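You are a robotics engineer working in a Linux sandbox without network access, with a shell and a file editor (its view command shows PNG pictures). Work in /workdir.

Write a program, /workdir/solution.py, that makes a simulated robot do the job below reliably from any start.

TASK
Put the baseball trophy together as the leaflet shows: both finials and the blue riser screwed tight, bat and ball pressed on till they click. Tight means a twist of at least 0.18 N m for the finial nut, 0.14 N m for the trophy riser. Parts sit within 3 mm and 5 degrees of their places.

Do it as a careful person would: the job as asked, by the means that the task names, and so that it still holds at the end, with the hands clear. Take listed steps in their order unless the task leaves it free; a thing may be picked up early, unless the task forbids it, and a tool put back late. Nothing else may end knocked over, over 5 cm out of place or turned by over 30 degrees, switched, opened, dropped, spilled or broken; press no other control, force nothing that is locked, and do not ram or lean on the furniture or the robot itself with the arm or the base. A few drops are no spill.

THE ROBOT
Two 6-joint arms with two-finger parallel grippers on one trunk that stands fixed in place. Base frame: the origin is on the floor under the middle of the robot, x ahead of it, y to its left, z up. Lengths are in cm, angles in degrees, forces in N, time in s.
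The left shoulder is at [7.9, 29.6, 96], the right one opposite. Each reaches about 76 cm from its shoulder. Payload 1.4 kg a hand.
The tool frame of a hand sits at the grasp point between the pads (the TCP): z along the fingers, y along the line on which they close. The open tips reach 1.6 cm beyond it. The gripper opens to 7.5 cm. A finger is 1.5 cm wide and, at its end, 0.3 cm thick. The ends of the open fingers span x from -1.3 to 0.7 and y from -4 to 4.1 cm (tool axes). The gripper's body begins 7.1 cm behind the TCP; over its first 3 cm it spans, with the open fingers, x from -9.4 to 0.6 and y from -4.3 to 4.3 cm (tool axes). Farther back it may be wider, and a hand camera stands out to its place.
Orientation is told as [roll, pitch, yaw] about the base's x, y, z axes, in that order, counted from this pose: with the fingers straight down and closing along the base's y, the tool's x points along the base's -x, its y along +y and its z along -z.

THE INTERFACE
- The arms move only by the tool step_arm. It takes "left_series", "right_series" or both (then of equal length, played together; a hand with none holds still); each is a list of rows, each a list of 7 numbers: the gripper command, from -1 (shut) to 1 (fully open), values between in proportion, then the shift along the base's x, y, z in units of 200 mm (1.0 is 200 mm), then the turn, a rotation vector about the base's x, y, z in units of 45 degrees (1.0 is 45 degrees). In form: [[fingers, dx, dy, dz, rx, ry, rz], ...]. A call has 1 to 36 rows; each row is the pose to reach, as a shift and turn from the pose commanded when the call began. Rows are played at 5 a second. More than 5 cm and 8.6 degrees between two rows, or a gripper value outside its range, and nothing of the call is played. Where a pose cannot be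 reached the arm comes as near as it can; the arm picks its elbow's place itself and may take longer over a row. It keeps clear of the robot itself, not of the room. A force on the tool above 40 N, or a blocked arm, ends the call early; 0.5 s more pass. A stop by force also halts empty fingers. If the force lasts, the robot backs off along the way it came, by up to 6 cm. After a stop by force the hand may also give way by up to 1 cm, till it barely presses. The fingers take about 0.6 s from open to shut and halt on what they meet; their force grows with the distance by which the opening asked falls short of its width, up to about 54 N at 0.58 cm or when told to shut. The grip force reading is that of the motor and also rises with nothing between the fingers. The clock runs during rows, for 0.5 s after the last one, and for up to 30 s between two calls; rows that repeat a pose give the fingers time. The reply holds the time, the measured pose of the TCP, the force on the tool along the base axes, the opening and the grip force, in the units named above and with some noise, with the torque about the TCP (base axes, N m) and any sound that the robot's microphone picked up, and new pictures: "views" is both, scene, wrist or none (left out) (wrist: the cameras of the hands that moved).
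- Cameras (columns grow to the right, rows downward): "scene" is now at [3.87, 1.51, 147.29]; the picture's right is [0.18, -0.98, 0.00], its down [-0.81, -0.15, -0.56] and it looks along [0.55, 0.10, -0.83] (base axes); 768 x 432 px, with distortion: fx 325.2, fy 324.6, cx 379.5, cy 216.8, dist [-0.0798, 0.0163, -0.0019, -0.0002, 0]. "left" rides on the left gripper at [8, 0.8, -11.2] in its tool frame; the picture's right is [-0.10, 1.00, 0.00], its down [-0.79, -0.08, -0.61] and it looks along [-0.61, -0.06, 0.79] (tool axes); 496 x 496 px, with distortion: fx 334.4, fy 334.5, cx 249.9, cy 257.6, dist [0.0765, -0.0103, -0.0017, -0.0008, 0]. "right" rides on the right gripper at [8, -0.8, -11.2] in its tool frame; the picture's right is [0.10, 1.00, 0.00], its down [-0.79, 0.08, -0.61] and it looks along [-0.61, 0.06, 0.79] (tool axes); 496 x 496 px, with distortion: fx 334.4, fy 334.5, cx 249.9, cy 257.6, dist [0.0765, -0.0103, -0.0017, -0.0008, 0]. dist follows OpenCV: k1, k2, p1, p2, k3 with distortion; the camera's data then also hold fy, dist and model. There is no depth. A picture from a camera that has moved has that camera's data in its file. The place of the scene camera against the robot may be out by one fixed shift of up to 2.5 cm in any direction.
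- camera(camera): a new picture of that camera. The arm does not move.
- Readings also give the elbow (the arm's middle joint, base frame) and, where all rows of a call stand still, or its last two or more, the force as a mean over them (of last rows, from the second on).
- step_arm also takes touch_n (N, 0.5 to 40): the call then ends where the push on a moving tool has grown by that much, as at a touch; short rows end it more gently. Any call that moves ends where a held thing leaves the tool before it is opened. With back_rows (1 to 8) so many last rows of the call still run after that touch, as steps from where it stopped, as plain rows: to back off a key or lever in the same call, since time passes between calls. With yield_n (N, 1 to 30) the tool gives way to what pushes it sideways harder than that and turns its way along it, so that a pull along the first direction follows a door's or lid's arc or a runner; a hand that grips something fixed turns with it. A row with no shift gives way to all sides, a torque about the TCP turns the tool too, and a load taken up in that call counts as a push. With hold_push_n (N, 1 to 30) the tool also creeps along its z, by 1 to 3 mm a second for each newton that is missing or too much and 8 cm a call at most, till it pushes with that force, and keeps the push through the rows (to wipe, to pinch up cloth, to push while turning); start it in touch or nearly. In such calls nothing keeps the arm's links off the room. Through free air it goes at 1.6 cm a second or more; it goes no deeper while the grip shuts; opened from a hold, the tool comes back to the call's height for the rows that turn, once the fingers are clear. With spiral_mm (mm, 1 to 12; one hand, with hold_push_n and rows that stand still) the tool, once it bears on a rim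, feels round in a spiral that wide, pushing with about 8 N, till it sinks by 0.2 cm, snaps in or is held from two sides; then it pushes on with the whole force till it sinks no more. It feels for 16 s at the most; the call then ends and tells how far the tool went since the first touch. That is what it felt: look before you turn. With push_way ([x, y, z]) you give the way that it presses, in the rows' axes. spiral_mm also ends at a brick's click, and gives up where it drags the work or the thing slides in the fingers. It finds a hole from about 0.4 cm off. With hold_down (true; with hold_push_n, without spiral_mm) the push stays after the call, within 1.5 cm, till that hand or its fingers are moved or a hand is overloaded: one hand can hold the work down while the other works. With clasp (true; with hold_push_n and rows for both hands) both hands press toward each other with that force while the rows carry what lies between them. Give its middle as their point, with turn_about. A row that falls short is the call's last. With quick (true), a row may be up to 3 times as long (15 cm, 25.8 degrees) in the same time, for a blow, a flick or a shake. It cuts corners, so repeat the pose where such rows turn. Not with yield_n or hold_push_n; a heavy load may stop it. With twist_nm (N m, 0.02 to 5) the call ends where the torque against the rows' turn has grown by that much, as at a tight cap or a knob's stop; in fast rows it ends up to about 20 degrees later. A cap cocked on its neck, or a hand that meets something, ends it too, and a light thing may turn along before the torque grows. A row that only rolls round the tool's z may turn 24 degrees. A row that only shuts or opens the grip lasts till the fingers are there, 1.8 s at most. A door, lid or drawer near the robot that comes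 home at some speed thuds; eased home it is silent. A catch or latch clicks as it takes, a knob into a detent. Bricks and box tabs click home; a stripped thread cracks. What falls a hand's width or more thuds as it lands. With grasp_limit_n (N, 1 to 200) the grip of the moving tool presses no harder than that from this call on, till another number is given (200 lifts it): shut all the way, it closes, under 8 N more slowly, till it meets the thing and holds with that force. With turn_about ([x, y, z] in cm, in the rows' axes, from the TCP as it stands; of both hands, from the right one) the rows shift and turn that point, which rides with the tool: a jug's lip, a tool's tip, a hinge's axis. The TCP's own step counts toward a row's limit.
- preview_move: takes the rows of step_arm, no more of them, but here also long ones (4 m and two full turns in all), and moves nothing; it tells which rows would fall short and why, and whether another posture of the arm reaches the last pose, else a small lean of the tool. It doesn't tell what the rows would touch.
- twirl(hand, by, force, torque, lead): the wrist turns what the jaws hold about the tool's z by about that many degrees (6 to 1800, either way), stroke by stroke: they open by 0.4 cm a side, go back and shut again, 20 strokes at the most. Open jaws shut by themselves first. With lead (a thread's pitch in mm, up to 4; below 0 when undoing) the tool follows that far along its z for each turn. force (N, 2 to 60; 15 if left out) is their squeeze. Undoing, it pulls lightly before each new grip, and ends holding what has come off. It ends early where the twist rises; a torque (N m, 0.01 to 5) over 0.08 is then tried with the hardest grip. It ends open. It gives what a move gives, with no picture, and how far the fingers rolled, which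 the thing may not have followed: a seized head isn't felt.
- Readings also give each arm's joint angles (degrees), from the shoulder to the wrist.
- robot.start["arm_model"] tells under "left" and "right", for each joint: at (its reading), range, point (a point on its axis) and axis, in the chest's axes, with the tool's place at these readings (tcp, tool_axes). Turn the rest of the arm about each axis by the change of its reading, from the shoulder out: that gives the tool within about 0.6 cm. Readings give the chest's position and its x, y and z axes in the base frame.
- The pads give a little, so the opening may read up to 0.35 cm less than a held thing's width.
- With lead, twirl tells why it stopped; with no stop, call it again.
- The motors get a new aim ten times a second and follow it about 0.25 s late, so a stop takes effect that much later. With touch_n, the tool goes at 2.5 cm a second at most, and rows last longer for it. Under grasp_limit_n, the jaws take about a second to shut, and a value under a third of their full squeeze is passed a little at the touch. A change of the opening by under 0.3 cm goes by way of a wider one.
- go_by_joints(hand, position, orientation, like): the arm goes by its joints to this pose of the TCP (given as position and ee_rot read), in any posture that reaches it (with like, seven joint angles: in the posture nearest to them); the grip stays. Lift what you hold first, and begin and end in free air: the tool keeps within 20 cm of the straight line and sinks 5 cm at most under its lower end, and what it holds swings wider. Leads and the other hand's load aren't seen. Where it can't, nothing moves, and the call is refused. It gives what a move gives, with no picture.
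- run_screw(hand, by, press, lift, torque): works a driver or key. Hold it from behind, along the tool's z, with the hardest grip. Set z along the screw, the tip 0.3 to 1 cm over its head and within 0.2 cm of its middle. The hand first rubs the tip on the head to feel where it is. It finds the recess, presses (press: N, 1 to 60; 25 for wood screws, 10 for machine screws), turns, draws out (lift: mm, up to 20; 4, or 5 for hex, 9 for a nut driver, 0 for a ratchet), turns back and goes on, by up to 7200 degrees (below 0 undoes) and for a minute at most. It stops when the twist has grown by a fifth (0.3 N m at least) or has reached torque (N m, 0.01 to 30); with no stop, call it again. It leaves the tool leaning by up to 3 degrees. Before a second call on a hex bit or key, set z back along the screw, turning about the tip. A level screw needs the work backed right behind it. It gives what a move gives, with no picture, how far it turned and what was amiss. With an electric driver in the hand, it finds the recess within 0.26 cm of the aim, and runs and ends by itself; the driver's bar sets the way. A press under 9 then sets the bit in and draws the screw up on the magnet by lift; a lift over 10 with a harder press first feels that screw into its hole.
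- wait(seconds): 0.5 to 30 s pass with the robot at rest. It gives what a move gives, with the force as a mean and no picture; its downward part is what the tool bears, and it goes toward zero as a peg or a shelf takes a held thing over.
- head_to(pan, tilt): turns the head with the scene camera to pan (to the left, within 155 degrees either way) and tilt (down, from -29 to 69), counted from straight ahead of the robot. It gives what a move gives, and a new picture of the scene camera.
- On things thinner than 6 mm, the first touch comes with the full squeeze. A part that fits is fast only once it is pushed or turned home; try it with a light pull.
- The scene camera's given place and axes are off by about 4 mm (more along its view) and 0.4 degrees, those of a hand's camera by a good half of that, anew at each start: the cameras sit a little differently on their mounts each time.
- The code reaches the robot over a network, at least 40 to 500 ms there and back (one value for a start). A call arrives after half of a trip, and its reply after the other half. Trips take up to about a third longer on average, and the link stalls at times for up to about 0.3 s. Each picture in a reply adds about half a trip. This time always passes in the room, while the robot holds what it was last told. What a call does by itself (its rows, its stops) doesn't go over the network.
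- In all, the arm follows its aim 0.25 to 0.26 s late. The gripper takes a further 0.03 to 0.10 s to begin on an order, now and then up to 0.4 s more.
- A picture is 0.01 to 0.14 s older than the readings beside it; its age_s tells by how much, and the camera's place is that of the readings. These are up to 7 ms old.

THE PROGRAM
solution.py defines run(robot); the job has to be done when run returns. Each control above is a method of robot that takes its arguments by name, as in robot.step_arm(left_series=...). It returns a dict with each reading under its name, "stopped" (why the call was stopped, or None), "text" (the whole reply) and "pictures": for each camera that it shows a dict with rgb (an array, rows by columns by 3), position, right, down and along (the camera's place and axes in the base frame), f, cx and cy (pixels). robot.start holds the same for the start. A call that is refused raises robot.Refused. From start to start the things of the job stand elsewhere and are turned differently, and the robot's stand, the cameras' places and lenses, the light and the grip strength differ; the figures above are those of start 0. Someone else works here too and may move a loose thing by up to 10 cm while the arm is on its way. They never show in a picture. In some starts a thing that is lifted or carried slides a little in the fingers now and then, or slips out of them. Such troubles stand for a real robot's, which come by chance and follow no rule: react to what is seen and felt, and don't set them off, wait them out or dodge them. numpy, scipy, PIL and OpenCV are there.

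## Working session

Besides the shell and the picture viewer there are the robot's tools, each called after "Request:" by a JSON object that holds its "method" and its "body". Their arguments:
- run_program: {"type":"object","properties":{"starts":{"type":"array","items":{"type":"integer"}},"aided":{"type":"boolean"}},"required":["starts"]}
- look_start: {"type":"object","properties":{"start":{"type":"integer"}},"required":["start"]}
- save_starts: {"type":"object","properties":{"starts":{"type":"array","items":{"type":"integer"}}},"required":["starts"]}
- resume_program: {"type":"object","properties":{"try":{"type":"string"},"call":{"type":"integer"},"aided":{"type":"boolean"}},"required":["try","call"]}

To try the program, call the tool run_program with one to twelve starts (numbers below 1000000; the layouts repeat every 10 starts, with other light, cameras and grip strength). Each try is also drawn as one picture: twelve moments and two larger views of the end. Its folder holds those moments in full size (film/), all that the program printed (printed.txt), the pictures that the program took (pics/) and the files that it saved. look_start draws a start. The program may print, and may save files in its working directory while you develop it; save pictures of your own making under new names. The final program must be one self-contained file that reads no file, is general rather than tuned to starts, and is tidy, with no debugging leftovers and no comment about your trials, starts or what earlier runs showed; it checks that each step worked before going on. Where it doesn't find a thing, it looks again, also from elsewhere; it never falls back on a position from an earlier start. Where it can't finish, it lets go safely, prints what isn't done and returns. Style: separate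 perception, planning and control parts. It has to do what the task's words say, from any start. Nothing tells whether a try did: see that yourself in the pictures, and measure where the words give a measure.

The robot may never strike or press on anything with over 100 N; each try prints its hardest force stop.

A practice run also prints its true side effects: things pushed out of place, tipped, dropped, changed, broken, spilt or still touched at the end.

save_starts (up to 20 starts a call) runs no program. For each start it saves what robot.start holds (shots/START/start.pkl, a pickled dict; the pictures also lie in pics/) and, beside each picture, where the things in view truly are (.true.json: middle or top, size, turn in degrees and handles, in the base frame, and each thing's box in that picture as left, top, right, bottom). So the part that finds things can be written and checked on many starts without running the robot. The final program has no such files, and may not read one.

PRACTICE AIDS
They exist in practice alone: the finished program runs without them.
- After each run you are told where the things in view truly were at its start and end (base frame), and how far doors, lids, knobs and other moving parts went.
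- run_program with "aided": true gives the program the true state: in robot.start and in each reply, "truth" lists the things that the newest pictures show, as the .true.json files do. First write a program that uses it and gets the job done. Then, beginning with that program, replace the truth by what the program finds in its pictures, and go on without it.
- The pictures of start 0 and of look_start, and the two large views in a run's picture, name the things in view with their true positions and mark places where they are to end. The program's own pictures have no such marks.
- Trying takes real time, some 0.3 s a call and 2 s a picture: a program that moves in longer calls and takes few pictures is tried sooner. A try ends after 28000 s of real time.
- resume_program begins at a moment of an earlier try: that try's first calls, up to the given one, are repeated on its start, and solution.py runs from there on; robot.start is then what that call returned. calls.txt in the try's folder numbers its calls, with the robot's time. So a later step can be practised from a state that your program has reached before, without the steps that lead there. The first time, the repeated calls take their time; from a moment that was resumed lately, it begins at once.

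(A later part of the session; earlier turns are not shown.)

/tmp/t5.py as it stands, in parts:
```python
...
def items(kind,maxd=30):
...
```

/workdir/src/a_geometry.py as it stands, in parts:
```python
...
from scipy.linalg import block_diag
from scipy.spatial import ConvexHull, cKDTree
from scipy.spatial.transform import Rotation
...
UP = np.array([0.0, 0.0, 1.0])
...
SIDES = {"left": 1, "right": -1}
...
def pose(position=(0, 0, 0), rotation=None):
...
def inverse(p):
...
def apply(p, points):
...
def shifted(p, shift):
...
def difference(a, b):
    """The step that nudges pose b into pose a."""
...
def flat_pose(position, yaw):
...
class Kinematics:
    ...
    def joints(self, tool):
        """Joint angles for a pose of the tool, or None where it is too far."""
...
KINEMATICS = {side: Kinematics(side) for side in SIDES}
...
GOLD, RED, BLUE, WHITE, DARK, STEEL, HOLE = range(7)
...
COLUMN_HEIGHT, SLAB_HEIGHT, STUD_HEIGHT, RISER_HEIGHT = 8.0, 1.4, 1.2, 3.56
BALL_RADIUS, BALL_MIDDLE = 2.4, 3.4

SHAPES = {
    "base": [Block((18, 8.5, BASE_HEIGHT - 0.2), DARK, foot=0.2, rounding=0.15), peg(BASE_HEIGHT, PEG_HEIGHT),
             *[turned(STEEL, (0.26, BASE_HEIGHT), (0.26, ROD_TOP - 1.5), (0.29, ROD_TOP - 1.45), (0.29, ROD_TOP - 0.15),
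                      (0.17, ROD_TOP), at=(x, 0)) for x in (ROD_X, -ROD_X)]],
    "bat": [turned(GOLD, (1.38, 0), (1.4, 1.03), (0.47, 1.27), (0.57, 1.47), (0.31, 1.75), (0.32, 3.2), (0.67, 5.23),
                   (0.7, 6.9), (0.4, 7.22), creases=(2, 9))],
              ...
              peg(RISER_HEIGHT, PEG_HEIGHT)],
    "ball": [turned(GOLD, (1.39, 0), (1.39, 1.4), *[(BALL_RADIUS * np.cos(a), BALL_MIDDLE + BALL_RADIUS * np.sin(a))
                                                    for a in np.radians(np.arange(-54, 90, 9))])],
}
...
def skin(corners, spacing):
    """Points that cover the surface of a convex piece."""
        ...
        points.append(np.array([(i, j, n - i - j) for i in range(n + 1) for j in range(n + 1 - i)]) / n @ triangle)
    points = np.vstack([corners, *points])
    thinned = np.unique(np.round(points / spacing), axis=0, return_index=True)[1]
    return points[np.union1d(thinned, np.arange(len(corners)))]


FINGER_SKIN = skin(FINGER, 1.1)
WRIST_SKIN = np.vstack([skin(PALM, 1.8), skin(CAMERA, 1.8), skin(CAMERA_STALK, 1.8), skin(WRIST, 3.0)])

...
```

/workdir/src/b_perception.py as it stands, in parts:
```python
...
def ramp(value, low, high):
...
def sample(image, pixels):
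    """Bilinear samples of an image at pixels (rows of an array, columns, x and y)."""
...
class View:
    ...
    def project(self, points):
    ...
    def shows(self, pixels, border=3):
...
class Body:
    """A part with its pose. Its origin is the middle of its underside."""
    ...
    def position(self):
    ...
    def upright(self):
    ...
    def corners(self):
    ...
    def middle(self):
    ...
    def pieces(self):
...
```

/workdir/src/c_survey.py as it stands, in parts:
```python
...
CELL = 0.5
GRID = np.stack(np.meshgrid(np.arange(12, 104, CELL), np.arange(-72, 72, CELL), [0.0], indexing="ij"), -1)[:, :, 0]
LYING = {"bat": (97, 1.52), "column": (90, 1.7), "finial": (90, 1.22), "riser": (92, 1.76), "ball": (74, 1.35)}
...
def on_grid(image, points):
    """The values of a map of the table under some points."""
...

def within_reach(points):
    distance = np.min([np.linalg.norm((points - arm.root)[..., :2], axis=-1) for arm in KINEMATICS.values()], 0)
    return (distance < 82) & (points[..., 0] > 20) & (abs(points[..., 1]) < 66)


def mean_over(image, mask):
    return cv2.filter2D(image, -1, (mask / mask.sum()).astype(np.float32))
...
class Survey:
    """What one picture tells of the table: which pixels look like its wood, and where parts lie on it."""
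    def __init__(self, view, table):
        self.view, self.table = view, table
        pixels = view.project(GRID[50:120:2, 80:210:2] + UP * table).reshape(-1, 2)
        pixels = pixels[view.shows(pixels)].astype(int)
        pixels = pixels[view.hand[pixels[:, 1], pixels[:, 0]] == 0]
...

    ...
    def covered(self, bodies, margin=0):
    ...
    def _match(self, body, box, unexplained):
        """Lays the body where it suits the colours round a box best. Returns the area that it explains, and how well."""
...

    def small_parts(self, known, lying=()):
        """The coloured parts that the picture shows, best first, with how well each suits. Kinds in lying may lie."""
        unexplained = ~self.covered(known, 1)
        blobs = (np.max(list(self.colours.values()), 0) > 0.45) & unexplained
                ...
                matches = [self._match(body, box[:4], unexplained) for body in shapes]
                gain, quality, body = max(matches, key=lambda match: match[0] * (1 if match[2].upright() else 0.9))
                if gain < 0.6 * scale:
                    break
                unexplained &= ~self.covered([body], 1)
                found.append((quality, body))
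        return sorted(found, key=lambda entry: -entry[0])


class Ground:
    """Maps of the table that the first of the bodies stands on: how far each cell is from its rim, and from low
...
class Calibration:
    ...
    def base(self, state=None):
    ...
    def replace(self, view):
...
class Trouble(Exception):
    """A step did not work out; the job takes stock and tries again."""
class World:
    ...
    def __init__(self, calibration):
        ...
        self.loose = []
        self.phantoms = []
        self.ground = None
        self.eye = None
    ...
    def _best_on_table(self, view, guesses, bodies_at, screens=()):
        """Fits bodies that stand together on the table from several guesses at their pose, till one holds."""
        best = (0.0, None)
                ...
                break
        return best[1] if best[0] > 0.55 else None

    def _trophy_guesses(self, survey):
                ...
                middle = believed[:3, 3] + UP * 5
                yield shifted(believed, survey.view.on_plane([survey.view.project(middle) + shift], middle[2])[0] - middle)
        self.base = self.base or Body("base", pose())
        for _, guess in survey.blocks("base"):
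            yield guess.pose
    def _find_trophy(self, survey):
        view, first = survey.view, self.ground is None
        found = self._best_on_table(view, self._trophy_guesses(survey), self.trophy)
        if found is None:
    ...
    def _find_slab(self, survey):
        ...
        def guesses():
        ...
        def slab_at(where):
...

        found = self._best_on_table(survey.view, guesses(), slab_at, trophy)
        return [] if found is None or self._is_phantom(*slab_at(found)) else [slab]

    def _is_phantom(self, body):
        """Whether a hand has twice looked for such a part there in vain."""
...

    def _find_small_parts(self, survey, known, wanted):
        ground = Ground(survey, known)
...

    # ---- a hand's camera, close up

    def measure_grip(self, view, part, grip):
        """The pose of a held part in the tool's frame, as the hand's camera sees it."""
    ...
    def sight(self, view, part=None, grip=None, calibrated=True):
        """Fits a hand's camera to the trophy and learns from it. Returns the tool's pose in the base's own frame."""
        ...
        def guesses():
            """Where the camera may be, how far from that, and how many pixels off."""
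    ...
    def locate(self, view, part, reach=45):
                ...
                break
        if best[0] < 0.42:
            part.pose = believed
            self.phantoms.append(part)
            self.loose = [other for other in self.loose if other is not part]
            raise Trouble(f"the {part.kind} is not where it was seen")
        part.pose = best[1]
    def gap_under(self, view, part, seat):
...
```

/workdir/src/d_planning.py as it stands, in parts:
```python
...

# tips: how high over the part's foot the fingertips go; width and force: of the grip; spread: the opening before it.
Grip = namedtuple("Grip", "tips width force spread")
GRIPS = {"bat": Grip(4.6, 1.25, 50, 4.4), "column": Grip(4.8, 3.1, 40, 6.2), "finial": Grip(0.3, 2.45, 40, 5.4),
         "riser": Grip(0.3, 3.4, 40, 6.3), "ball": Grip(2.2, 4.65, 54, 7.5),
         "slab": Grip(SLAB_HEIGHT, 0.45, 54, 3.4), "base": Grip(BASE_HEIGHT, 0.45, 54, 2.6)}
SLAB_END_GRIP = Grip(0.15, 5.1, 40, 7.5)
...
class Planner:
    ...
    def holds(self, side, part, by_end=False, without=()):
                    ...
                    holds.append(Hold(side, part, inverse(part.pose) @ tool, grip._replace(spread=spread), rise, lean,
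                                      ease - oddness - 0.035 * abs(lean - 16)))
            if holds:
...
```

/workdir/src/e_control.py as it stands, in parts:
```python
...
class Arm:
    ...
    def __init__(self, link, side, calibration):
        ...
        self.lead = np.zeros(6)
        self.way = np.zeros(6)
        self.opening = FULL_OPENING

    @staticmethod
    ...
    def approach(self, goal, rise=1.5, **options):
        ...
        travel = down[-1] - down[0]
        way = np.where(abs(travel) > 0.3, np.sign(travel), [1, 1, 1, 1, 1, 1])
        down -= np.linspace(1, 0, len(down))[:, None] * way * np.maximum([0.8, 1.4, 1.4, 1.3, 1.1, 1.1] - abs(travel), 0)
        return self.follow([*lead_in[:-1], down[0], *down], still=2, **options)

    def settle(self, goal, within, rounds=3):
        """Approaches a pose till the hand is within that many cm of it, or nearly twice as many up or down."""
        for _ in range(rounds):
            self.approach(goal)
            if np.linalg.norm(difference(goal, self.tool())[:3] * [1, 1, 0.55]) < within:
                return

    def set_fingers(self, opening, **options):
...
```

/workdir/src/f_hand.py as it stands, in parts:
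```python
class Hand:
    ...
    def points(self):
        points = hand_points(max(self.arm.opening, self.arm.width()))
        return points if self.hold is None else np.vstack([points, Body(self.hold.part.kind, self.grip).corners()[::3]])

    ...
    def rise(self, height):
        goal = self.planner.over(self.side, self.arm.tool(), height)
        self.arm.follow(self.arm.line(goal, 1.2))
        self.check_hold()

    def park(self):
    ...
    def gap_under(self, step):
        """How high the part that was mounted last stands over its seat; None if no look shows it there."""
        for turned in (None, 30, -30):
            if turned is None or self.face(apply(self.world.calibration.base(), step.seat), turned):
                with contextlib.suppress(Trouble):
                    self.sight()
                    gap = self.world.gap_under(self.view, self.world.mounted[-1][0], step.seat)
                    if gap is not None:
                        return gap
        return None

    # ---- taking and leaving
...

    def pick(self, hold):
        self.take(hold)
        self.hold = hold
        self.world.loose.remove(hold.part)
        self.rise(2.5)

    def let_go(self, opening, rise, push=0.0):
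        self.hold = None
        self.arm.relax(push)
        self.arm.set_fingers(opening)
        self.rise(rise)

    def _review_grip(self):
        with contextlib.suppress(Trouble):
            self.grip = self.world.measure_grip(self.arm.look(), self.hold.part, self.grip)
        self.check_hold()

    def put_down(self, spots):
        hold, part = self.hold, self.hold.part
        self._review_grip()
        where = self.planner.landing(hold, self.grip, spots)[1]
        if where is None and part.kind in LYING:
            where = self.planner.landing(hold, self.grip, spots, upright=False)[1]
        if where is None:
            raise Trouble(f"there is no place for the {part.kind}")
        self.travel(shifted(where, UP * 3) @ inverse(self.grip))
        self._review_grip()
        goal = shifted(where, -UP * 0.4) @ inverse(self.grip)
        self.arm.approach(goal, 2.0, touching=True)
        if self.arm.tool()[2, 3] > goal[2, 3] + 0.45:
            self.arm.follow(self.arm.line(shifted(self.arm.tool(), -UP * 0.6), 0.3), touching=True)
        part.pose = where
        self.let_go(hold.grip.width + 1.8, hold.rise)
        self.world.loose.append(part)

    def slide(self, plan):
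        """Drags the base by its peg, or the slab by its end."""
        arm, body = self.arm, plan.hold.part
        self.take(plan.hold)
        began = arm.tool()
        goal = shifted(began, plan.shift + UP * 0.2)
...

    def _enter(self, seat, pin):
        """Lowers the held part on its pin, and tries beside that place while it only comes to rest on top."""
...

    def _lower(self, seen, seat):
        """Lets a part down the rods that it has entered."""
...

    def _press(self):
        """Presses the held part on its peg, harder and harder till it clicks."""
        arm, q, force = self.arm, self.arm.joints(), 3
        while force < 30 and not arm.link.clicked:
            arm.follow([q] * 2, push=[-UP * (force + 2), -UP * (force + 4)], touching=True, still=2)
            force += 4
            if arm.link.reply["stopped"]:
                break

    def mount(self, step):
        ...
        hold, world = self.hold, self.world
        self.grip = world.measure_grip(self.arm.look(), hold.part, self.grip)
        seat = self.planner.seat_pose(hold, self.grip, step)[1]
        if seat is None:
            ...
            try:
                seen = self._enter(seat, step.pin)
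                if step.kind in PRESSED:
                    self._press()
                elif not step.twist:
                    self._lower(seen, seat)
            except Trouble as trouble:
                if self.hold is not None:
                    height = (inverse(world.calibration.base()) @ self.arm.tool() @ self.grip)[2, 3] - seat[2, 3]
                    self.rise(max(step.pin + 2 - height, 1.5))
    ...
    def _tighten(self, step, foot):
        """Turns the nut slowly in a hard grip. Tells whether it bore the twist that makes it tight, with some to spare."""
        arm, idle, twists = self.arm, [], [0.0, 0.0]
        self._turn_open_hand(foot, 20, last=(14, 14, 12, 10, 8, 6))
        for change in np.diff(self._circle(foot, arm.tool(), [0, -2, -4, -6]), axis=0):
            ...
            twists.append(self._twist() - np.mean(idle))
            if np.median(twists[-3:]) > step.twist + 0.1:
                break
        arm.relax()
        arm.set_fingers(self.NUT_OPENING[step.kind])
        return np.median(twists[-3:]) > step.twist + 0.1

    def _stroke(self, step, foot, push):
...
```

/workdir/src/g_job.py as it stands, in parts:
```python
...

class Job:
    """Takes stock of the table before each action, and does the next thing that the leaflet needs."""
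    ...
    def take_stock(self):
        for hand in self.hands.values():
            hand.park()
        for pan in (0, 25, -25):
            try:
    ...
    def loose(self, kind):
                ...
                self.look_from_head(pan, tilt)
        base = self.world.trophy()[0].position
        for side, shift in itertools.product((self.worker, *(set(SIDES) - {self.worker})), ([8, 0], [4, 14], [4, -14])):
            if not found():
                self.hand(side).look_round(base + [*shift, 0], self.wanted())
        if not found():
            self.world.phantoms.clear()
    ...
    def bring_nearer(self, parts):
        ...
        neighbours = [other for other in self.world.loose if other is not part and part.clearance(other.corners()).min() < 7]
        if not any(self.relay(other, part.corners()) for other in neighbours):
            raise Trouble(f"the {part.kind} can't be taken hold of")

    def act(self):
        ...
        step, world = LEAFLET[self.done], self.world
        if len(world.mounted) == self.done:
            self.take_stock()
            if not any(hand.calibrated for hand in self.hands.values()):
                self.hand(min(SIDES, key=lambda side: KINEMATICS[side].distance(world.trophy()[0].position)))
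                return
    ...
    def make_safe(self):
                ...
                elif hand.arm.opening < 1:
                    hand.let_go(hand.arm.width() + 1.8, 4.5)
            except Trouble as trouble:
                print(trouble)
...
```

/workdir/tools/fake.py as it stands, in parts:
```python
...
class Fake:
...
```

```bash
cd /workdir; python3 - <<'EOF'
import re
def sub(f,a,b,n=1):
    s=open(f).read(); assert s.count(a)==n,(f,a,s.count(a)); open(f,'w').write(s.replace(a,b))
A,B,C,D,E,F,G=[f'src/{x}.py' for x in 'a_geometry b_perception c_survey d_planning e_control f_hand g_job'.split()]
sub(A,'BALL_RADIUS, BALL_MIDDLE = 2.4, 3.4','BALL_RADIUS, BALL_MIDDLE = 2.46, 3.33')
sub(A,'''turned(GOLD, (1.39, 0), (1.39, 1.4), *[(BALL_RADIUS * np.cos(a), BALL_MIDDLE + BALL_RADIUS * np.sin(a))
                                                    for a in np.radians(np.arange(-54, 90, 9))])],''','''turned(GOLD, (1.39, 0), *[(BALL_RADIUS * np.cos(a), BALL_MIDDLE + BALL_RADIUS * np.sin(a))
                                       for a in np.radians(np.linspace(-55.5, 82, 18))])],''')
sub(A,'from scipy.spatial import ConvexHull','from scipy.optimize import linear_sum_assignment\nfrom scipy.spatial import ConvexHull')
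sub(A,'''WRIST_SKIN = np.vstack''','''PART_SKIN = {kind: skin(np.unique(np.vstack([points for solid in solids for points, _ in solid.pieces()]), axis=0), 1.5)
             for kind, solids in SHAPES.items()}
WRIST_SKIN = np.vstack''')
sub(A,'''    points = np.vstack([corners, *points])
    thinned = np.unique(np.round(points / spacing), axis=0, return_index=True)[1]
    return points[np.union1d(thinned, np.arange(len(corners)))]''','''    points = np.vstack([corners, *points])
    thinned = np.unique(np.round(points / spacing), axis=0, return_index=True)[1]
    return points[np.union1d(thinned, np.unique(np.round(corners / 0.7), axis=0, return_index=True)[1])]''')

sub(C,'np.arange(-72, 72, CELL)','np.arange(-84, 84, CELL)')
sub(C,'''def within_reach(points):
    distance = np.min([np.linalg.norm((points - arm.root)[..., :2], axis=-1) for arm in KINEMATICS.values()], 0)
    return (distance < 82) & (points[..., 0] > 20) & (abs(points[..., 1]) < 66)
''','''def within_reach(points):
    """1 in front of the robot, less far out to the sides, and 0 where no hand gets."""
    distance = np.min([arm.distance(points) for arm in KINEMATICS.values()], 0)
    aside = abs(points[..., 1])
    return ((distance < 82) & (points[..., 0] > 20) & (aside < 80)) * (1 - 0.3 * ramp(aside, 52, 70))
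''')
sub(C,'''        pixels = view.project(GRID[50:120:2, 80:210:2] + UP * table).reshape(-1, 2)
''','''        ahead = GRID[::2, ::2].reshape(-1, 3)
        pixels = view.project(ahead[(abs(ahead - [54, 0, 0]) < [18, 33, 1]).all(1)] + UP * table)
''')
sub(C,'''    def small_parts(self, known, lying=()):
        """The coloured parts that the picture shows, best first, with how well each suits. Kinds in lying may lie."""
''','''    def bears_out(self, body, known):
        """The body, moved by a few pixels at the most, if the picture still shows it there; else None."""
        pixels = np.round(self.view.project(body.corners())).astype(int)
        _, quality, moved = self._match(body, np.r_[pixels.min(0), np.ptp(pixels, axis=0)], ~self.covered(known, 1))
        return moved if quality > 0.4 else None

    def small_parts(self, known, lying=()):
        """For each coloured thing in the picture, the parts that it may be and how well they suit. Kinds in lying may lie."""
''')
sub(C,'''                gain, quality, body = max(matches, key=lambda match: match[0] * (1 if match[2].upright() else 0.9))
                if gain < 0.6 * scale:
                    break
                unexplained &= ~self.covered([body], 1)
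                found.append((quality, body))
        return sorted(found, key=lambda entry: -entry[0])
''','''                matches = [(gain * (1 if body.upright() else 0.9), quality, body) for gain, quality, body in matches]
                most, _, best = max(matches, key=lambda match: match[0])
                if most < 0.6 * scale:
                    break
                unexplained &= ~self.covered([best], 1)
                found.append([(quality * gain / most * within_reach(spot), body) for gain, quality, body in matches])
        return found
''')
s=open(C).read()
a=s.index('    def _find_small_parts'); b=s.index("    # ---- a hand's camera, close up")
s=s[:a]+'''    def _remembered(self, body):
        return any(other.kind == body.kind and other.upright() == body.upright()
                   and np.linalg.norm(body.position - other.position) < 2.5 for other in self.loose)

    def _find_small_parts(self, survey, known, kinds, lying):
        """Shares the kinds out among the coloured things that the known bodies don't explain."""
        if not kinds:
            return []
        ground = Ground(survey, known) if survey.view.mount is None else self.ground
        choices = []
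        for thing in survey.small_parts(known, set(kinds) if lying else ()):
            worth = [(suit - (0.38 if body.upright() else 0.45) + 0.12 * self._remembered(body), body) for suit, body in thing
                     if on_grid(ground.within_tall, body.middle()) < 3.2 and not self._is_phantom(body)]
            choices.append([max([(0.0, None), *(entry for entry in worth if entry[1].kind == kind)], key=lambda entry: entry[0])
                            for kind in kinds])
        worths = np.reshape([[worth for worth, _ in row] for row in choices], (-1, len(kinds)))
        return [choices[i][k][1] for i, k in zip(*linear_sum_assignment(worths, maximize=True)) if worths[i, k] > 0]

    def take_in(self, view, wanted):
        """Finds the trophy and the wanted kinds of loose parts. Parts that the view can't show stay where they were."""
        survey, from_head = Survey(view, self.table()), view.mount is None
        if from_head:
            self._find_trophy(survey)
            survey.table = self.table()
        trophy = self.trophy()
        parts = self._find_slab(survey) if "slab" in wanted else []

        def missing(kinds=LYING):
            return [kind for kind in kinds for _ in range(wanted.count(kind) - sum(part.kind == kind for part in parts))]

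        def keep(part):
            if missing([part.kind]) and all(np.linalg.norm(other.middle() - part.middle()) > 2.5 for other in parts):
                parts.append(part)

        for part in self.loose if from_head else ():
            if not part.upright() and survey.bears_out(part, trophy + parts):
                keep(part)
        parts += self._find_small_parts(survey, trophy + parts, missing(), lying=not from_head)
        hidden = (survey.covered(trophy + parts, 2) | (view.hand > 0)).astype(np.uint8)
        for part in self.loose:
            pixels = view.project(part.corners())
            if not from_head or np.mean(~view.shows(pixels) | (sample(hidden, pixels[None])[0] > 0)) > 0.15:
                keep(part)
        if from_head:
            parts += self._find_small_parts(survey, trophy + parts, missing(), lying=True)
            self.ground, self.eye = Ground(survey, trophy + parts), view.pose[:3, 3]
        self.loose = parts

'''+s[b:]
open(C,'w').write(s)
sub(C,'''        """The body, moved by a few pixels at the most, if the picture still shows it there; else None."""
''','''        """Whether the picture still shows the body within a few pixels of its place."""
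''')
sub(C,'''        _, quality, moved = self._match(body, np.r_[pixels.min(0), np.ptp(pixels, axis=0)], ~self.covered(known, 1))
        return moved if quality > 0.4 else None
''','''        return self._match(body, np.r_[pixels.min(0), np.ptp(pixels, axis=0)], ~self.covered(known, 1))[1] > 0.4
''')
sub(C,'''        if best[0] < 0.42:
            part.pose = believed
            self.phantoms.append(part)
            self.loose = [other for other in self.loose if other is not part]
''','''        if best[0] < (0.65 if part.kind == "slab" else 0.5):
            part.pose = believed
            self.phantoms.append(part)
            self.loose = [other for other in self.loose if other is not part]
            if part.kind in LYING:
                self.loose += self._find_small_parts(Survey(view, self.table()), others, [part.kind], lying=True)
''')
sub(C,'''        return best[1] if best[0] > 0.55 else None
''','''        return best if best[0] > 0.55 else (0.0, None)
''')
sub(C,'found = self._best_on_table(view, self._trophy_guesses(survey), self.trophy)','_, found = self._best_on_table(view, self._trophy_guesses(survey), self.trophy)')
sub(C,'''        found = self._best_on_table(survey.view, guesses(), slab_at, trophy)
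        return [] if found is None or self._is_phantom(*slab_at(found)) else [slab]
''','''        support, found = self._best_on_table(survey.view, guesses(), slab_at, trophy)
        return [] if found is None or self._is_phantom(*slab_at(found)) and support < 0.85 else [slab]
''')
sub(C,'''        """Fits bodies that stand together on the table from several guesses at their pose, till one holds."""''','''        """Fits bodies that stand together on the table from several guesses, till one holds: (support, pose)."""''')
sub(C,'''middle[2])[0] - middle)
        self.base = self.base or''','''middle[2])[0] - middle)
            yield from (believed @ flat_pose((0, 0, 0), yaw) for yaw in (30, -30, 60, -60, 90))
        self.base = self.base or''')

sub(D,'''# tips: how high over the part's foot the fingertips go; width and force: of the grip; spread: the opening before it.
Grip = namedtuple("Grip", "tips width force spread")''','''# tips: how high over the part's foot the fingertips go; width and force: of the grip; spread: the opening before it;
# lean: the hand's lean that shows the part best; slack: how far the part may slide in the fingers.
Grip = namedtuple("Grip", "tips width force spread lean slack", defaults=(16, 0.9))''')
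sub(D,'Grip(2.2, 4.65, 54, 7.5)','Grip(2.2, 4.8, 54, 7.5, lean=24)')
sub(D,'Grip(SLAB_HEIGHT, 0.45, 54, 3.4)','Grip(SLAB_HEIGHT, 0.45, 54, 3.4, slack=0.4)')
sub(D,'0.035 * abs(lean - 16)','0.035 * abs(lean - grip.lean)')

sub(E,'''        self.way = np.zeros(6)
        self.opening = FULL_OPENING''','''        self.way = np.zeros(6)
        self.last_approach = np.ones(6)
        self.opening = FULL_OPENING''')
sub(E,'''        way = np.where(abs(travel) > 0.3, np.sign(travel), [1, 1, 1, 1, 1, 1])
        down -= np.linspace(1, 0, len(down))[:, None] * way * np.maximum([0.8, 1.4, 1.4, 1.3, 1.1, 1.1] - abs(travel), 0)
''','''        way = self.last_approach = np.where(travel + 0.33 + 0.18 * self.last_approach < 0, -1, 1)
        down -= np.linspace(1, 0, len(down))[:, None] * way * np.maximum([0.8, 1.4, 1.4, 1.3, 1.1, 1.1] - abs(travel), 0)
''')
sub(E,'''        """Approaches a pose till the hand is within that many cm of it, or nearly twice as many up or down."""
        for _ in range(rounds):
            self.approach(goal)
            if np.linalg.norm(difference(goal, self.tool())[:3] * [1, 1, 0.55]) < within:
                return
''','''        """Approaches a pose till the hand is within that many cm of it, or rests on something just short of it."""
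        height = np.inf
        for _ in range(rounds):
            self.approach(goal)
            miss = difference(self.tool(), goal)[:3]
            rests, height = miss[2] > 0 and abs(miss[2] - height) < 0.1, miss[2]
            if np.linalg.norm(miss * [1, 1, 0 if rests else 0.55]) < within:
                return
''')

sub(F,'np.vstack([points, Body(self.hold.part.kind, self.grip).corners()[::3]])','np.vstack([points, apply(self.grip, PART_SKIN[self.hold.part.kind])])')
sub(F,'''        self.arm.follow(self.arm.line(goal, 1.2))
        self.check_hold()
''','''        for _ in range(2):
            self.arm.follow(self.arm.line(goal, 1.2))
            self.check_hold()
            if difference(goal, self.arm.tool())[2] < 0.8:
                return
''')
sub(F,'''        for turned in (None, 30, -30):
            if turned is None or self.face(apply(self.world.calibration.base(), step.seat), turned):
                with contextlib.suppress(Trouble):
                    self.sight()
                    gap = self.world.gap_under(self.view, self.world.mounted[-1][0], step.seat)
                    if gap is not None:
                        return gap
        return None
''','''        seat, sighted = apply(self.world.calibration.base(), step.seat), False
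        for turned in (None, 30, -30):
            if np.linalg.norm(self.arm.tool()[:3, 3] - seat) < 18 if turned is None else self.face(seat, turned):
                with contextlib.suppress(Trouble):
                    self.sight()
                    sighted, gap = True, self.world.gap_under(self.view, self.world.mounted[-1][0], step.seat)
                    if gap is not None:
                        return gap
        if not sighted:
            raise Trouble("the trophy is not where it was")
        return None
''')
s=open(F).read()
a=s.index('    def pick(self, hold):'); b=s.index('    def slide(self, plan):')
s=s[:a]+'''    def pick(self, hold):
        """Lifts a part a little and looks at it. If it has slid far in the fingers, it is put back."""
        self.take(hold)
        self.hold, taken, place = hold, self.grip, hold.part.pose.copy()
        self.world.loose.remove(hold.part)
        self.rise(2.5)
        self._review_grip()
        if self.grip[2, 3] - taken[2, 3] > hold.grip.slack:
            self._set_down(place)
            raise Trouble(f"the {hold.part.kind} slid in the fingers")

    def let_go(self, opening, rise, push=0.0):
        self.hold = None
        self.arm.relax(push)
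        self.arm.set_fingers(opening)
        self.rise(rise)

    def _review_grip(self):
        with contextlib.suppress(Trouble):
            self.grip = self.world.measure_grip(self.arm.look(), self.hold.part, self.grip)
        self.check_hold()

    def _set_down(self, where):
        hold, goal = self.hold, shifted(where, -UP * 0.4) @ inverse(self.grip)
        self.arm.approach(goal, 2.0, touching=True)
        if self.arm.tool()[2, 3] > goal[2, 3] + 0.45:
            self.arm.follow(self.arm.line(shifted(self.arm.tool(), -UP * 0.6), 0.3), touching=True)
        hold.part.pose = where
        self.let_go(hold.grip.width + 1.8, hold.rise)
        self.world.loose.append(hold.part)

    def put_down(self, spots):
        kind, where = self.hold.part.kind, self.planner.landing(self.hold, self.grip, spots)[1]
        if where is None and kind in LYING:
            where = self.planner.landing(self.hold, self.grip, spots, upright=False)[1]
        if where is None:
            raise Trouble(f"there is no place for the {kind}")
        self.travel(shifted(where, UP * 3) @ inverse(self.grip))
        self._review_grip()
        self._set_down(where)

'''+s[b:]
a=s.index('    def _enter(self, seat, pin):'); b=s.index('    def _lower(')
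s=s[:a]+'''    def _enter(self, seat, step):
        """Lowers the held part on its pin, and tries beside that place while it only comes to rest on top.
        A press fit is pressed till it clicks. Returns the last sight of the tool."""
        misses, seen, pin = [], self.sight(), step.pin
        for _ in range(8):
            aim = shifted(seat, likeliest_aim(misses))
            seen = self._line_up(seen, aim, pin)
            self.arm.follow(self.arm.line(self._goal(seen, aim, pin - 0.9), 0.3), touching=True, still=2)
            seen = self.sight()
            aside, height, _ = self._miss(seen, seat)
            if height < pin - 0.3 and aside < 0.4:
                if step.kind not in PRESSED or self._press(23) or self._miss(self.sight(), seat)[1] < 0.25:
                    return seen
            if height > pin - 0.3 or aside < 0.4:
                misses.append((seen @ self.grip - seat)[:2, 3])
            self.rise(1.5)
            seen = self.sight()
        raise Trouble(f"the {step.kind} did not go on")

'''+s[b:]
open(F,'w').write(s)
sub(F,'''    def _press(self):
        """Presses the held part on its peg, harder and harder till it clicks."""
        arm, q, force = self.arm, self.arm.joints(), 3
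        while force < 30 and not arm.link.clicked:
            arm.follow([q] * 2, push=[-UP * (force + 2), -UP * (force + 4)], touching=True, still=2)
            force += 4
            if arm.link.reply["stopped"]:
                break
''','''    def _press(self, most):
        """Presses the held part on its peg, harder and harder till it clicks. Tells whether it did."""
        arm, q = self.arm, self.arm.joints()
        for force in range(7, most + 1, 4):
            if arm.link.clicked or not arm.follow([q] * 2, push=[-UP * (force - 2), -UP * force], touching=True, still=2):
                break
        return arm.link.clicked
''')
sub(F,'''        self.grip = world.measure_grip(self.arm.look(), hold.part, self.grip)
        seat =''','''        seat =''')
sub(F,'''                seen = self._enter(seat, step.pin)
                if step.kind in PRESSED:
                    self._press()
                elif not step.twist:
''','''                seen = self._enter(seat, step)
                if step.kind not in PRESSED and not step.twist:
''')
sub(F,'''        self._press()
        self.let_go(holds''','''        self._press(31)
        self.let_go(holds''')
sub(F,'''        arm, idle, twists = self.arm, [], [0.0, 0.0]
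''','''        arm, idle, twists, tight = self.arm, [], [0.0, 0.0], False
''')
sub(F,'''            if np.median(twists[-3:]) > step.twist + 0.1:
                break
''','''            tight = np.median(twists[-3:]) > step.twist + 0.1 or twists[-1] > step.twist + 0.22
            if tight:
                break
''')
sub(F,'''        return np.median(twists[-3:]) > step.twist + 0.1
''','''        return tight
''')

sub(G,'''        base = self.world.trophy()[0].position
        for side, shift in itertools.product((self.worker, *(set(SIDES) - {self.worker})), ([8, 0], [4, 14], [4, -14])):
            if not found():
                self.hand(side).look_round(base + [*shift, 0], self.wanted())
''','''        base, other = self.world.trophy()[0].position, (set(SIDES) - {self.worker}).pop()
        looks = [(self.worker, base[:2] + shift) for shift in ([10, 0], [4, 14], [4, -14])]
        looks += [(side, (x, y * SIDES[side])) for side in (self.worker, other) for x, y in ((42, 60), (62, 40), (62, 8), (38, 20))]
        for side, place in looks:
            if not found():
                self.hand(side).look_round(np.r_[place, self.world.table()], self.wanted())
''')
sub(G,'''        if not any(self.relay(other, part.corners()) for other in neighbours):
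            raise Trouble''','''        if not any(self.relay(other, part.corners()) for other in neighbours):
            self.hand(min(SIDES, key=lambda side: KINEMATICS[side].distance(part.position))).look_round(part.middle(), self.wanted())
            raise Trouble''')
sub(G,'''        if len(world.mounted) == self.done:
            self.take_stock()
''','''        self.take_stock()
        if len(world.mounted) == self.done:
''')
sub(G,'''            except Trouble as trouble:
                print(trouble)
                troubles += 1''','''            except MISHAPS as trouble:
                print(trouble)
                troubles += 1''')
sub(G,'''                    hand.let_go(hand.arm.width() + 1.8, 4.5)
            except Trouble as''','''                    hand.let_go(hand.arm.width() + 1.8, 4.5)
            except MISHAPS as''')
sub(G,'''                hand.park()
            except Trouble as''','''                hand.park()
            except MISHAPS as''')
sub(G,'''class Job:''','''MISHAPS = (Trouble, ValueError, LookupError, RuntimeError, np.linalg.LinAlgError, cv2.error)


class Job:''')
EOF
cat > tools/t20.py <<'EOF'
"""t20.py RUN starts -> re-run head take_in in sequence on logged pictures; list misreadings"""
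exec(open('/workdir/tools/refit.py').read().split("if 'refit.py'")[0])
ORDER=[s.kind for s in LEAFLET]; n=bad=0
for s in sys.argv[2:]:
    d,L=logof(sys.argv[1],s); LL=L['log']
    for i,e in enumerate(LL):
        if e['what']!='take_in' or e['mount'] is not None or not e['trophy']: continue
        v=view_of(d,e); w=world_of(e); w.ground=1; w._find_trophy=lambda s:None
        mem=[x for x in LL[:i] if x['what']=='take_in']; w.loose=[Body(k,p) for k,p in mem[-1]['loose']] if mem else []
        if 'nomem' in os.environ: w.loose=[]
        wanted=ORDER[len(w.mounted):]; t=time.process_time(); w.take_in(v,wanted); t=time.process_time()-t
        tb=[x for x in e['truth'] if x['name']=='trophy base']; off=np.array(tb[0]['centre'][:2])-w.base.position[:2] if tb else 0
        T=[(KIND[x['name']],np.array(x['centre'][:2])-off,x['tilt']) for x in e['truth'] if x['foot_top_z'][0]<74.5 and x['name']!='trophy base']
        wrong=[(b.kind+'L'*(not b.upright()),b.position[:2].round().tolist()) for b in w.loose if not any(k==b.kind and np.linalg.norm(p-b.middle()[:2])<2.2 and (tl>30)!=b.upright() for k,p,tl in T)]
        miss=[(k,p.round().tolist(),tl) for k,p,tl in T if not any(k==b.kind and np.linalg.norm(p-b.middle()[:2])<2.2 for b in w.loose)]
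        n+=1
        if wrong or miss or t>2.5: bad+=1; print(s,e['pic'],'wrong',wrong,'missed',miss,f'{t:.1f}s')
print(n,bad)
EOF
(nomem=1 timeout 500 python3 tools/t20.py 024 40 41 42 43 44 45 46 47 48 49 > /tmp/nomem.txt 2>&1 &) ; timeout 500 python3 tools/t20.py 024 40 41 42 43 44 45 46 47 48 49 | cut -c1-170 | tail -40; sleep 20; echo NOMEM; cut -c1-170 /tmp/nomem.txt | tail -40
```

```text
42 469 wrong [('ballL', [52.0, -50.0])] missed [] 0.3s
42 543 wrong [('ballL', [53.0, -50.0])] missed [] 0.1s
42 544 wrong [('ballL', [52.0, -49.0])] missed [] 0.1s
42 545 wrong [('ballL', [52.0, -49.0])] missed [] 0.1s
42 546 wrong [('ballL', [52.0, -49.0])] missed [] 0.1s
42 547 wrong [('ballL', [52.0, -50.0])] missed [] 0.1s
42 548 wrong [('ballL', [52.0, -49.0])] missed [] 0.1s
44 671 wrong [('ball', [20.0, -35.0])] missed [] 1.4s
44 672 wrong [('ball', [20.0, -35.0])] missed [] 1.5s
44 673 wrong [('ball', [20.0, -35.0])] missed [] 1.3s
44 674 wrong [('ball', [20.0, -35.0])] missed [] 1.3s
44 680 wrong [('ball', [20.0, -35.0]), ('riserL', [44.0, -12.0])] missed [] 0.4s
46 139 wrong [] missed [('column', [37.0, 66.0], 0)] 1.1s
46 146 wrong [('columnL', [43.0, 61.0])] missed [('column', [37.0, 66.0], 0)] 0.5s
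46 148 wrong [] missed [('column', [37.0, 66.0], 0)] 1.1s
46 155 wrong [('columnL', [51.0, 60.0])] missed [('column', [37.0, 66.0], 0)] 0.5s
46 160 wrong [('columnL', [56.0, 60.0])] missed [('column', [37.0, 66.0], 0)] 0.5s
46 162 wrong [] missed [('column', [37.0, 66.0], 0)] 1.1s
46 169 wrong [('columnL', [52.0, 60.0])] missed [('column', [37.0, 66.0], 0)] 0.5s
46 171 wrong [] missed [('column', [37.0, 66.0], 0)] 1.0s
48 609 wrong [('riser', [55.0, 23.0])] missed [] 0.4s
48 613 wrong [('riser', [54.0, 24.0])] missed [] 0.4s
48 614 wrong [('riser', [54.0, 23.0])] missed [] 0.3s
48 620 wrong [('riser', [54.0, 24.0])] missed [] 0.4s
48 621 wrong [('riser', [54.0, 23.0])] missed [] 0.3s
48 622 wrong [('riser', [54.0, 25.0])] missed [] 0.4s
48 626 wrong [('riserL', [55.0, 24.0])] missed [] 0.3s
48 631 wrong [('riserL', [55.0, 23.0])] missed [] 0.4s
48 632 wrong [('riser', [54.0, 23.0])] missed [] 0.4s
48 633 wrong [('riser', [54.0, 25.0])] missed [] 0.4s
237 30
NOMEM
```

```bash
cd /workdir; cut -c1-170 /tmp/nomem.txt | grep -v "^48\|^44"; grep "stock" runs/024_start46/trace.txt | sed 's/e\[[^]]*\]//g; s/\[[0-9., ]*, [0-9.]*\]//' | cut -c1-200 | head -12; python3 tools/t17.py 024 46:139 46:146
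```

```text
   3    9.6   stock table 74.20 base [53.99 16.06] 75   sla[39. 32.] bal[ 56. -19.] fin[36. 15.] ris[44. -6.] fin[ 50. -15.] bat[43.  2.] col[45. 46.] col[39.  9.]
  11   35.5   stock table 73.51 base [53.67 14.76] 76   sla[39. 31.] bal[ 56. -20.] fin[36. 14.] fin[ 50. -16.] ris[44. -7.] bat[43.  1.] col[45. 45.] col[39.  8.]
  15   52.2   stock table 73.51 base [53.67 14.76] 76   sla[45. 27.] bal[ 56. -20.] fin[36. 14.] ris[44. -7.] fin[ 50. -16.] bat[43.  1.] col[45. 45.] col[39.  8.]
  32   94.1   stock table 73.51 base [53.67 14.76] 76   sla[49. 39.] bal[ 56. -20.] fin[36. 14.] fin[ 50. -16.] ris[44. -7.] bat[43.  1.] col[39.  7.] col[45. 45.]
  49  136.6   stock table 73.51 base [53.67 14.76] 76   sla[48. 39.] bal[ 56. -20.] fin[36. 14.] fin[ 50. -16.] ris[44. -7.] bat[43.  1.] col[39.  8.] col[45. 45.]
  68  186.0   stock table 73.51 base [53.67 14.76] 76   sla[58. 40.] bal[ 56. -20.] fin[36. 14.] fin[ 50. -16.] ris[44. -7.] bat[43.  1.] col[39.  8.] MISSING
  86  234.4   stock table 73.40 base [41.55 27.3 ] 82   sla[58. 40.] bal[ 56. -20.] fin[36. 14.] fin[ 50. -16.] ris[44. -7.] bat[43.  1.] col[39.  8.] MISSING
 111  292.9   stock table 73.34 base [41.61 27.04] 82   sla[58. 40.] bal[ 56. -20.] fin[36. 14.] fin[ 50. -16.] ris[44. -7.] col[39.  7.] MISSING
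 137  353.6   stock table 73.31 base [41.71 27.17] 82   sla[58. 40.] bal[ 56. -20.] fin[36. 14.] ris[44. -7.] fin[ 50. -16.] MISSING
 138  356.3   stock table 73.31 base [41.71 27.17] 82   sla[58. 40.] bal[ 56. -20.] ris[43. -7.] fin[ 49. -16.] fin[36. 14.] MISSING
 139  359.4   stock table 73.31 base [41.71 27.17] 82   sla[59. 40.] bal[ 56. -20.] fin[36. 14.] fin[ 50. -16.] ris[44. -7.] MISSING
 140  362.2   stock table 73.31 base [41.71 27.17] 82   sla[58. 40.] bal[ 56. -20.] fin[36. 14.] ris[44. -7.] fin[ 50. -16.] MISSINGTraceback (most recent call last):
  File "/workdir/tools/t17.py", line 6, in <module>
    print(a,[(b.kind[:3]+'L'*(not b.upright()),b.position[:2].round().tolist(),round(q,2)) for q,b in S.small_parts(known,ly) if q>.25])
                                                                                               ^^^
ValueError: too many values to unpack (expected 2)
```

```bash
cd /workdir; python3 tools/ov.py 024 2 1.25 46:11 46:32 46:139 46:146
```

```text
(no output)
```

View /workdir/view/a.png

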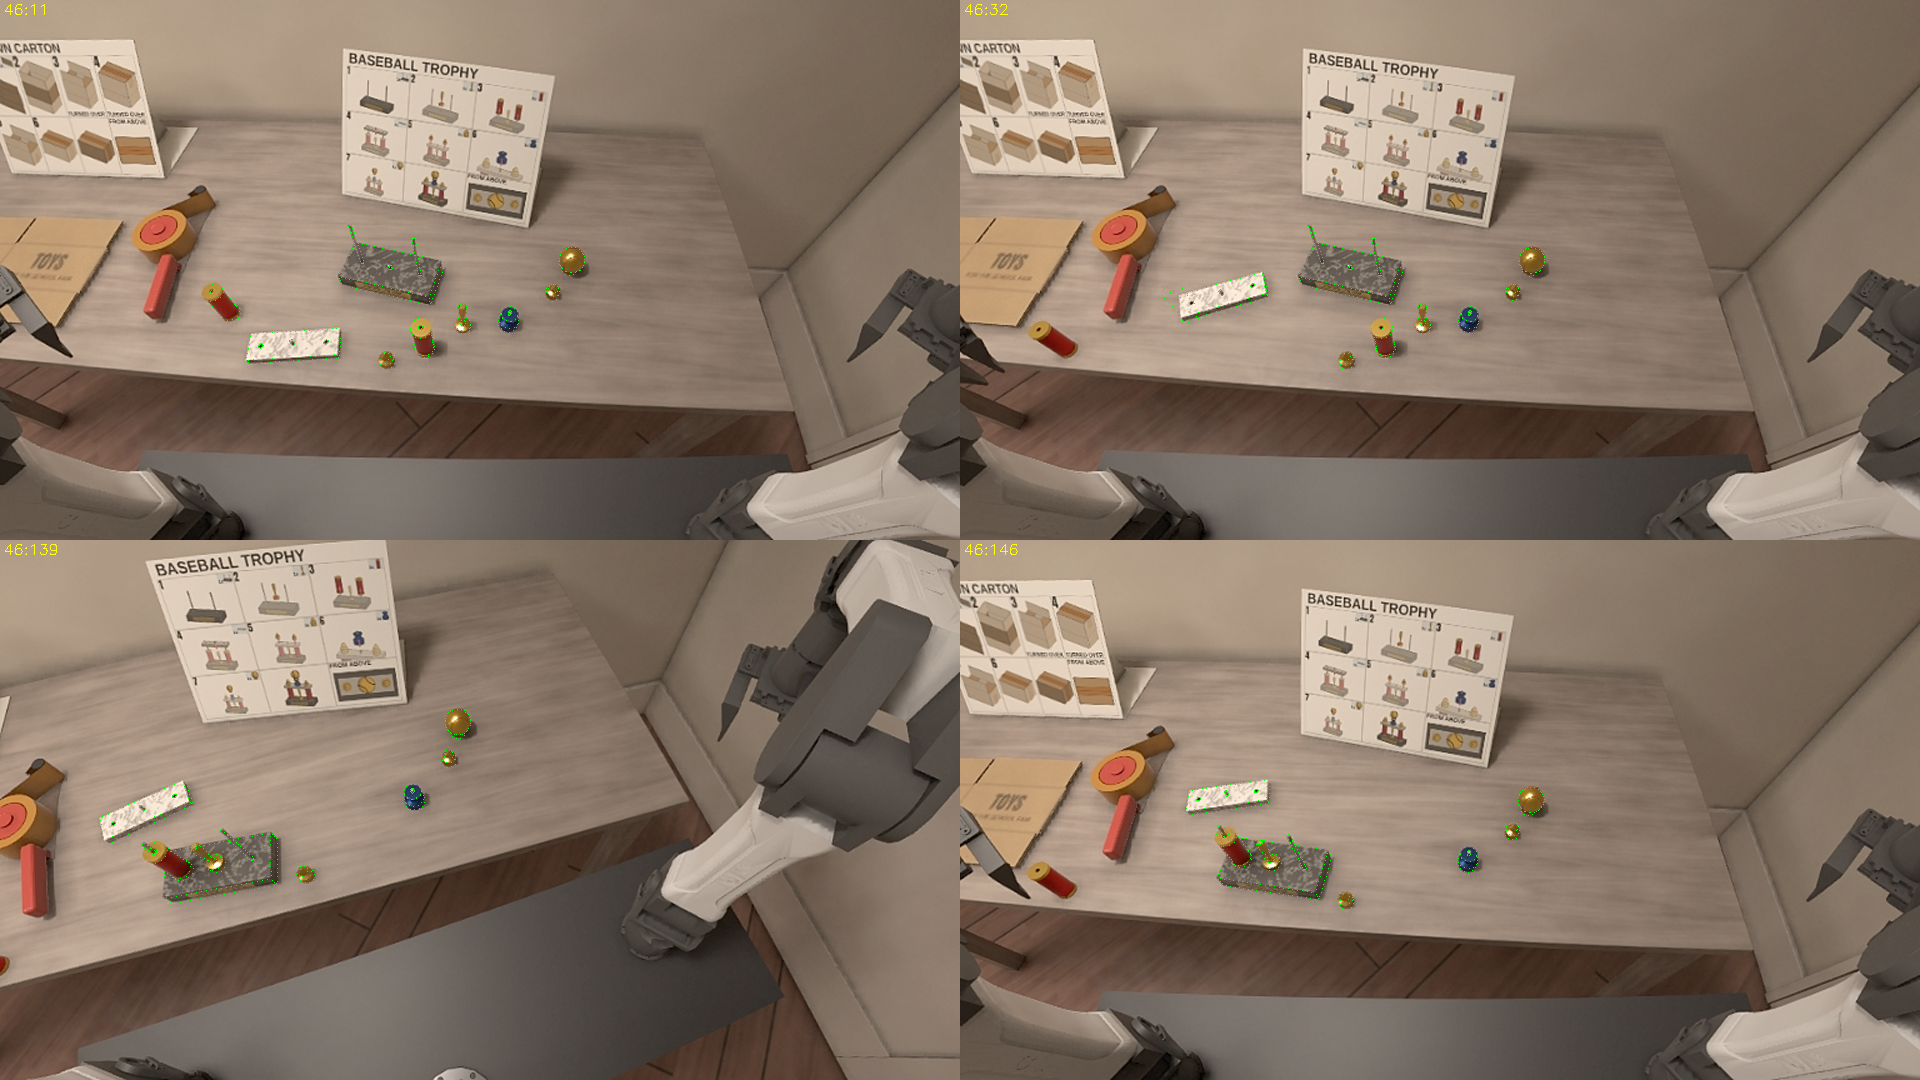

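```bash
cd /workdir; sleep 30; cut -c1-170 /tmp/nomem.txt | grep -v "^48\|^44"; pgrep -af t20
```

```text
43 218 wrong [] missed [('finial', [51.0, -20.0], 0)] 0.7s
43 321 wrong [] missed [('finial', [51.0, -20.0], 0)] 0.7s
45 169 wrong [] missed [('finial', [45.0, -19.0], 0)] 1.0s
45 269 wrong [] missed [('finial', [46.0, -19.0], 0)] 0.9s
46 139 wrong [] missed [('column', [37.0, 66.0], 0)] 1.4s
46 148 wrong [] missed [('column', [37.0, 66.0], 0)] 1.7s
46 162 wrong [] missed [('column', [37.0, 66.0], 0)] 1.4s
46 171 wrong [] missed [('column', [37.0, 66.0], 0)] 1.2s
237 19
```

```bash
cd /workdir; python3 - <<'EOF'
def sub(f,a,b,n=1):
    s=open(f).read(); assert s.count(a)==n,(f,a,s.count(a)); open(f,'w').write(s.replace(a,b))
C='src/c_survey.py'
sub(C,'''        self.phantoms = []
''','''        self.seen_close = []
        self.phantoms = []
''')
sub(C,'''        return [choices[i][k][1] for i, k in zip(*linear_sum_assignment(worths, maximize=True)) if worths[i, k] > 0]
''','''        parts = [choices[i][k][1] for i, k in zip(*linear_sum_assignment(worths, maximize=True)) if worths[i, k] > 0]
        if survey.view.mount is not None:
            self.seen_close += parts
        return parts
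''')
sub(C,'''            if not part.upright() and survey.bears_out(part, trophy + parts):''','''            if part in self.seen_close and survey.bears_out(part, trophy + parts):''')
sub('tools/t20.py',"mem=[x for x in LL[:i] if x['what']=='take_in']; w.loose=[Body(k,p) for k,p in mem[-1]['loose']] if mem else []","w.loose=[b for b in MEM if any(KIND[x['name']]==b.kind and x['foot_top_z'][0]<74.5 and np.linalg.norm(np.array(x['centre'][:2])-b.position[:2])<3 for x in e['truth']) or b.kind=='slab']")
sub('tools/t20.py',"LL=L['log']\n","LL=L['log']; MEM=[]\n")
sub('tools/t20.py',"        n+=1\n","        n+=1; MEM=w.loose\n")
EOF
cat > tools/t21.py <<'EOF'
"""t21.py RUN starts -> survey of the hand's close views"""
exec(open('/workdir/tools/refit.py').read().split("if 'refit.py'")[0])
n=bad=0; ims=[]
class G: within_tall=np.zeros(GRID.shape[:2])
for s in sys.argv[2:]:
    d,L=logof(sys.argv[1],s); LL=L['log']
    for i,e in enumerate(LL):
        if e['what']!='locate' or e['part'][0][0]=='slab' or LL[i-1]['what']=='locate': continue
        v=view_of(d,e); w=world_of(e); w.ground=G; k,P=e['part'][0]; w.loose=[b for b in w.loose if np.linalg.norm(b.position-P[:3,3])>.1]
        t=time.process_time(); f=w._find_small_parts(Survey(v,w.table()),w.trophy()+w.loose,[k],True); t=time.process_time()-t; n+=1
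        if not f or not f[0].upright() or np.linalg.norm(f[0].position-P[:3,3])>1:
            bad+=1; print(s,e['pic'],k,[(b.upright(),(b.position-P[:3,3]).round(1).tolist()) for b in f],f'{t:.1f}s')
            im=overlay(v,f,.7)[60:]; cv2.putText(im,f"{s}:{e['pic']} {k}",(3,14),0,.5,(0,255,255),1); ims.append(im)
print(n,bad); mont(ims[:25],5,'/workdir/view/a.png')
EOF
(timeout 500 python3 tools/t20.py 024 40 41 42 43 44 45 46 47 48 49 > /tmp/mem.txt 2>&1 &) ; timeout 500 python3 tools/t21.py 024 40 41 42 43 44 45 46 47 48 49; sleep 45; cat /tmp/mem.txt | cut -c1-150
```

```text
40 298 finial [(np.True_, [0.6, -0.8, -0.5])] 0.3s
40 397 riser [(np.False_, [-2.3, -0.7, 2.2])] 0.5s
41 13 finial [(np.True_, [5.6, 3.2, 0.0])] 0.6s
41 84 column [(np.False_, [4.0, 23.9, 1.1])] 0.4s
44 63 column [] 1.2s
44 105 column [] 0.7s
44 626 riser [] 0.0s
44 643 riser [] 0.7s
45 93 column [] 0.9s
45 271 finial [(np.True_, [7.7, -6.7, 0.2])] 0.3s
45 636 riser [] 0.7s
46 158 column [] 1.8s
47 521 ball [(np.True_, [5.5, -3.3, 0.0])] 0.3s
47 525 ball [(np.False_, [3.9, -2.4, 1.1])] 0.6s
48 173 finial [(np.True_, [0.9, -0.2, -0.3])] 0.3s
48 611 riser [] 0.7s
48 618 riser [] 0.6s
48 624 riser [] 1.0s
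48 628 riser [] 0.8s
49 283 finial [(np.False_, [23.8, -26.9, 1.2])] 0.2s
49 389 riser [(np.False_, [-0.7, 0.7, 1.3])] 0.5s
49 612 riser [] 0.2s
49 621 riser [] 0.2s
101 23
```

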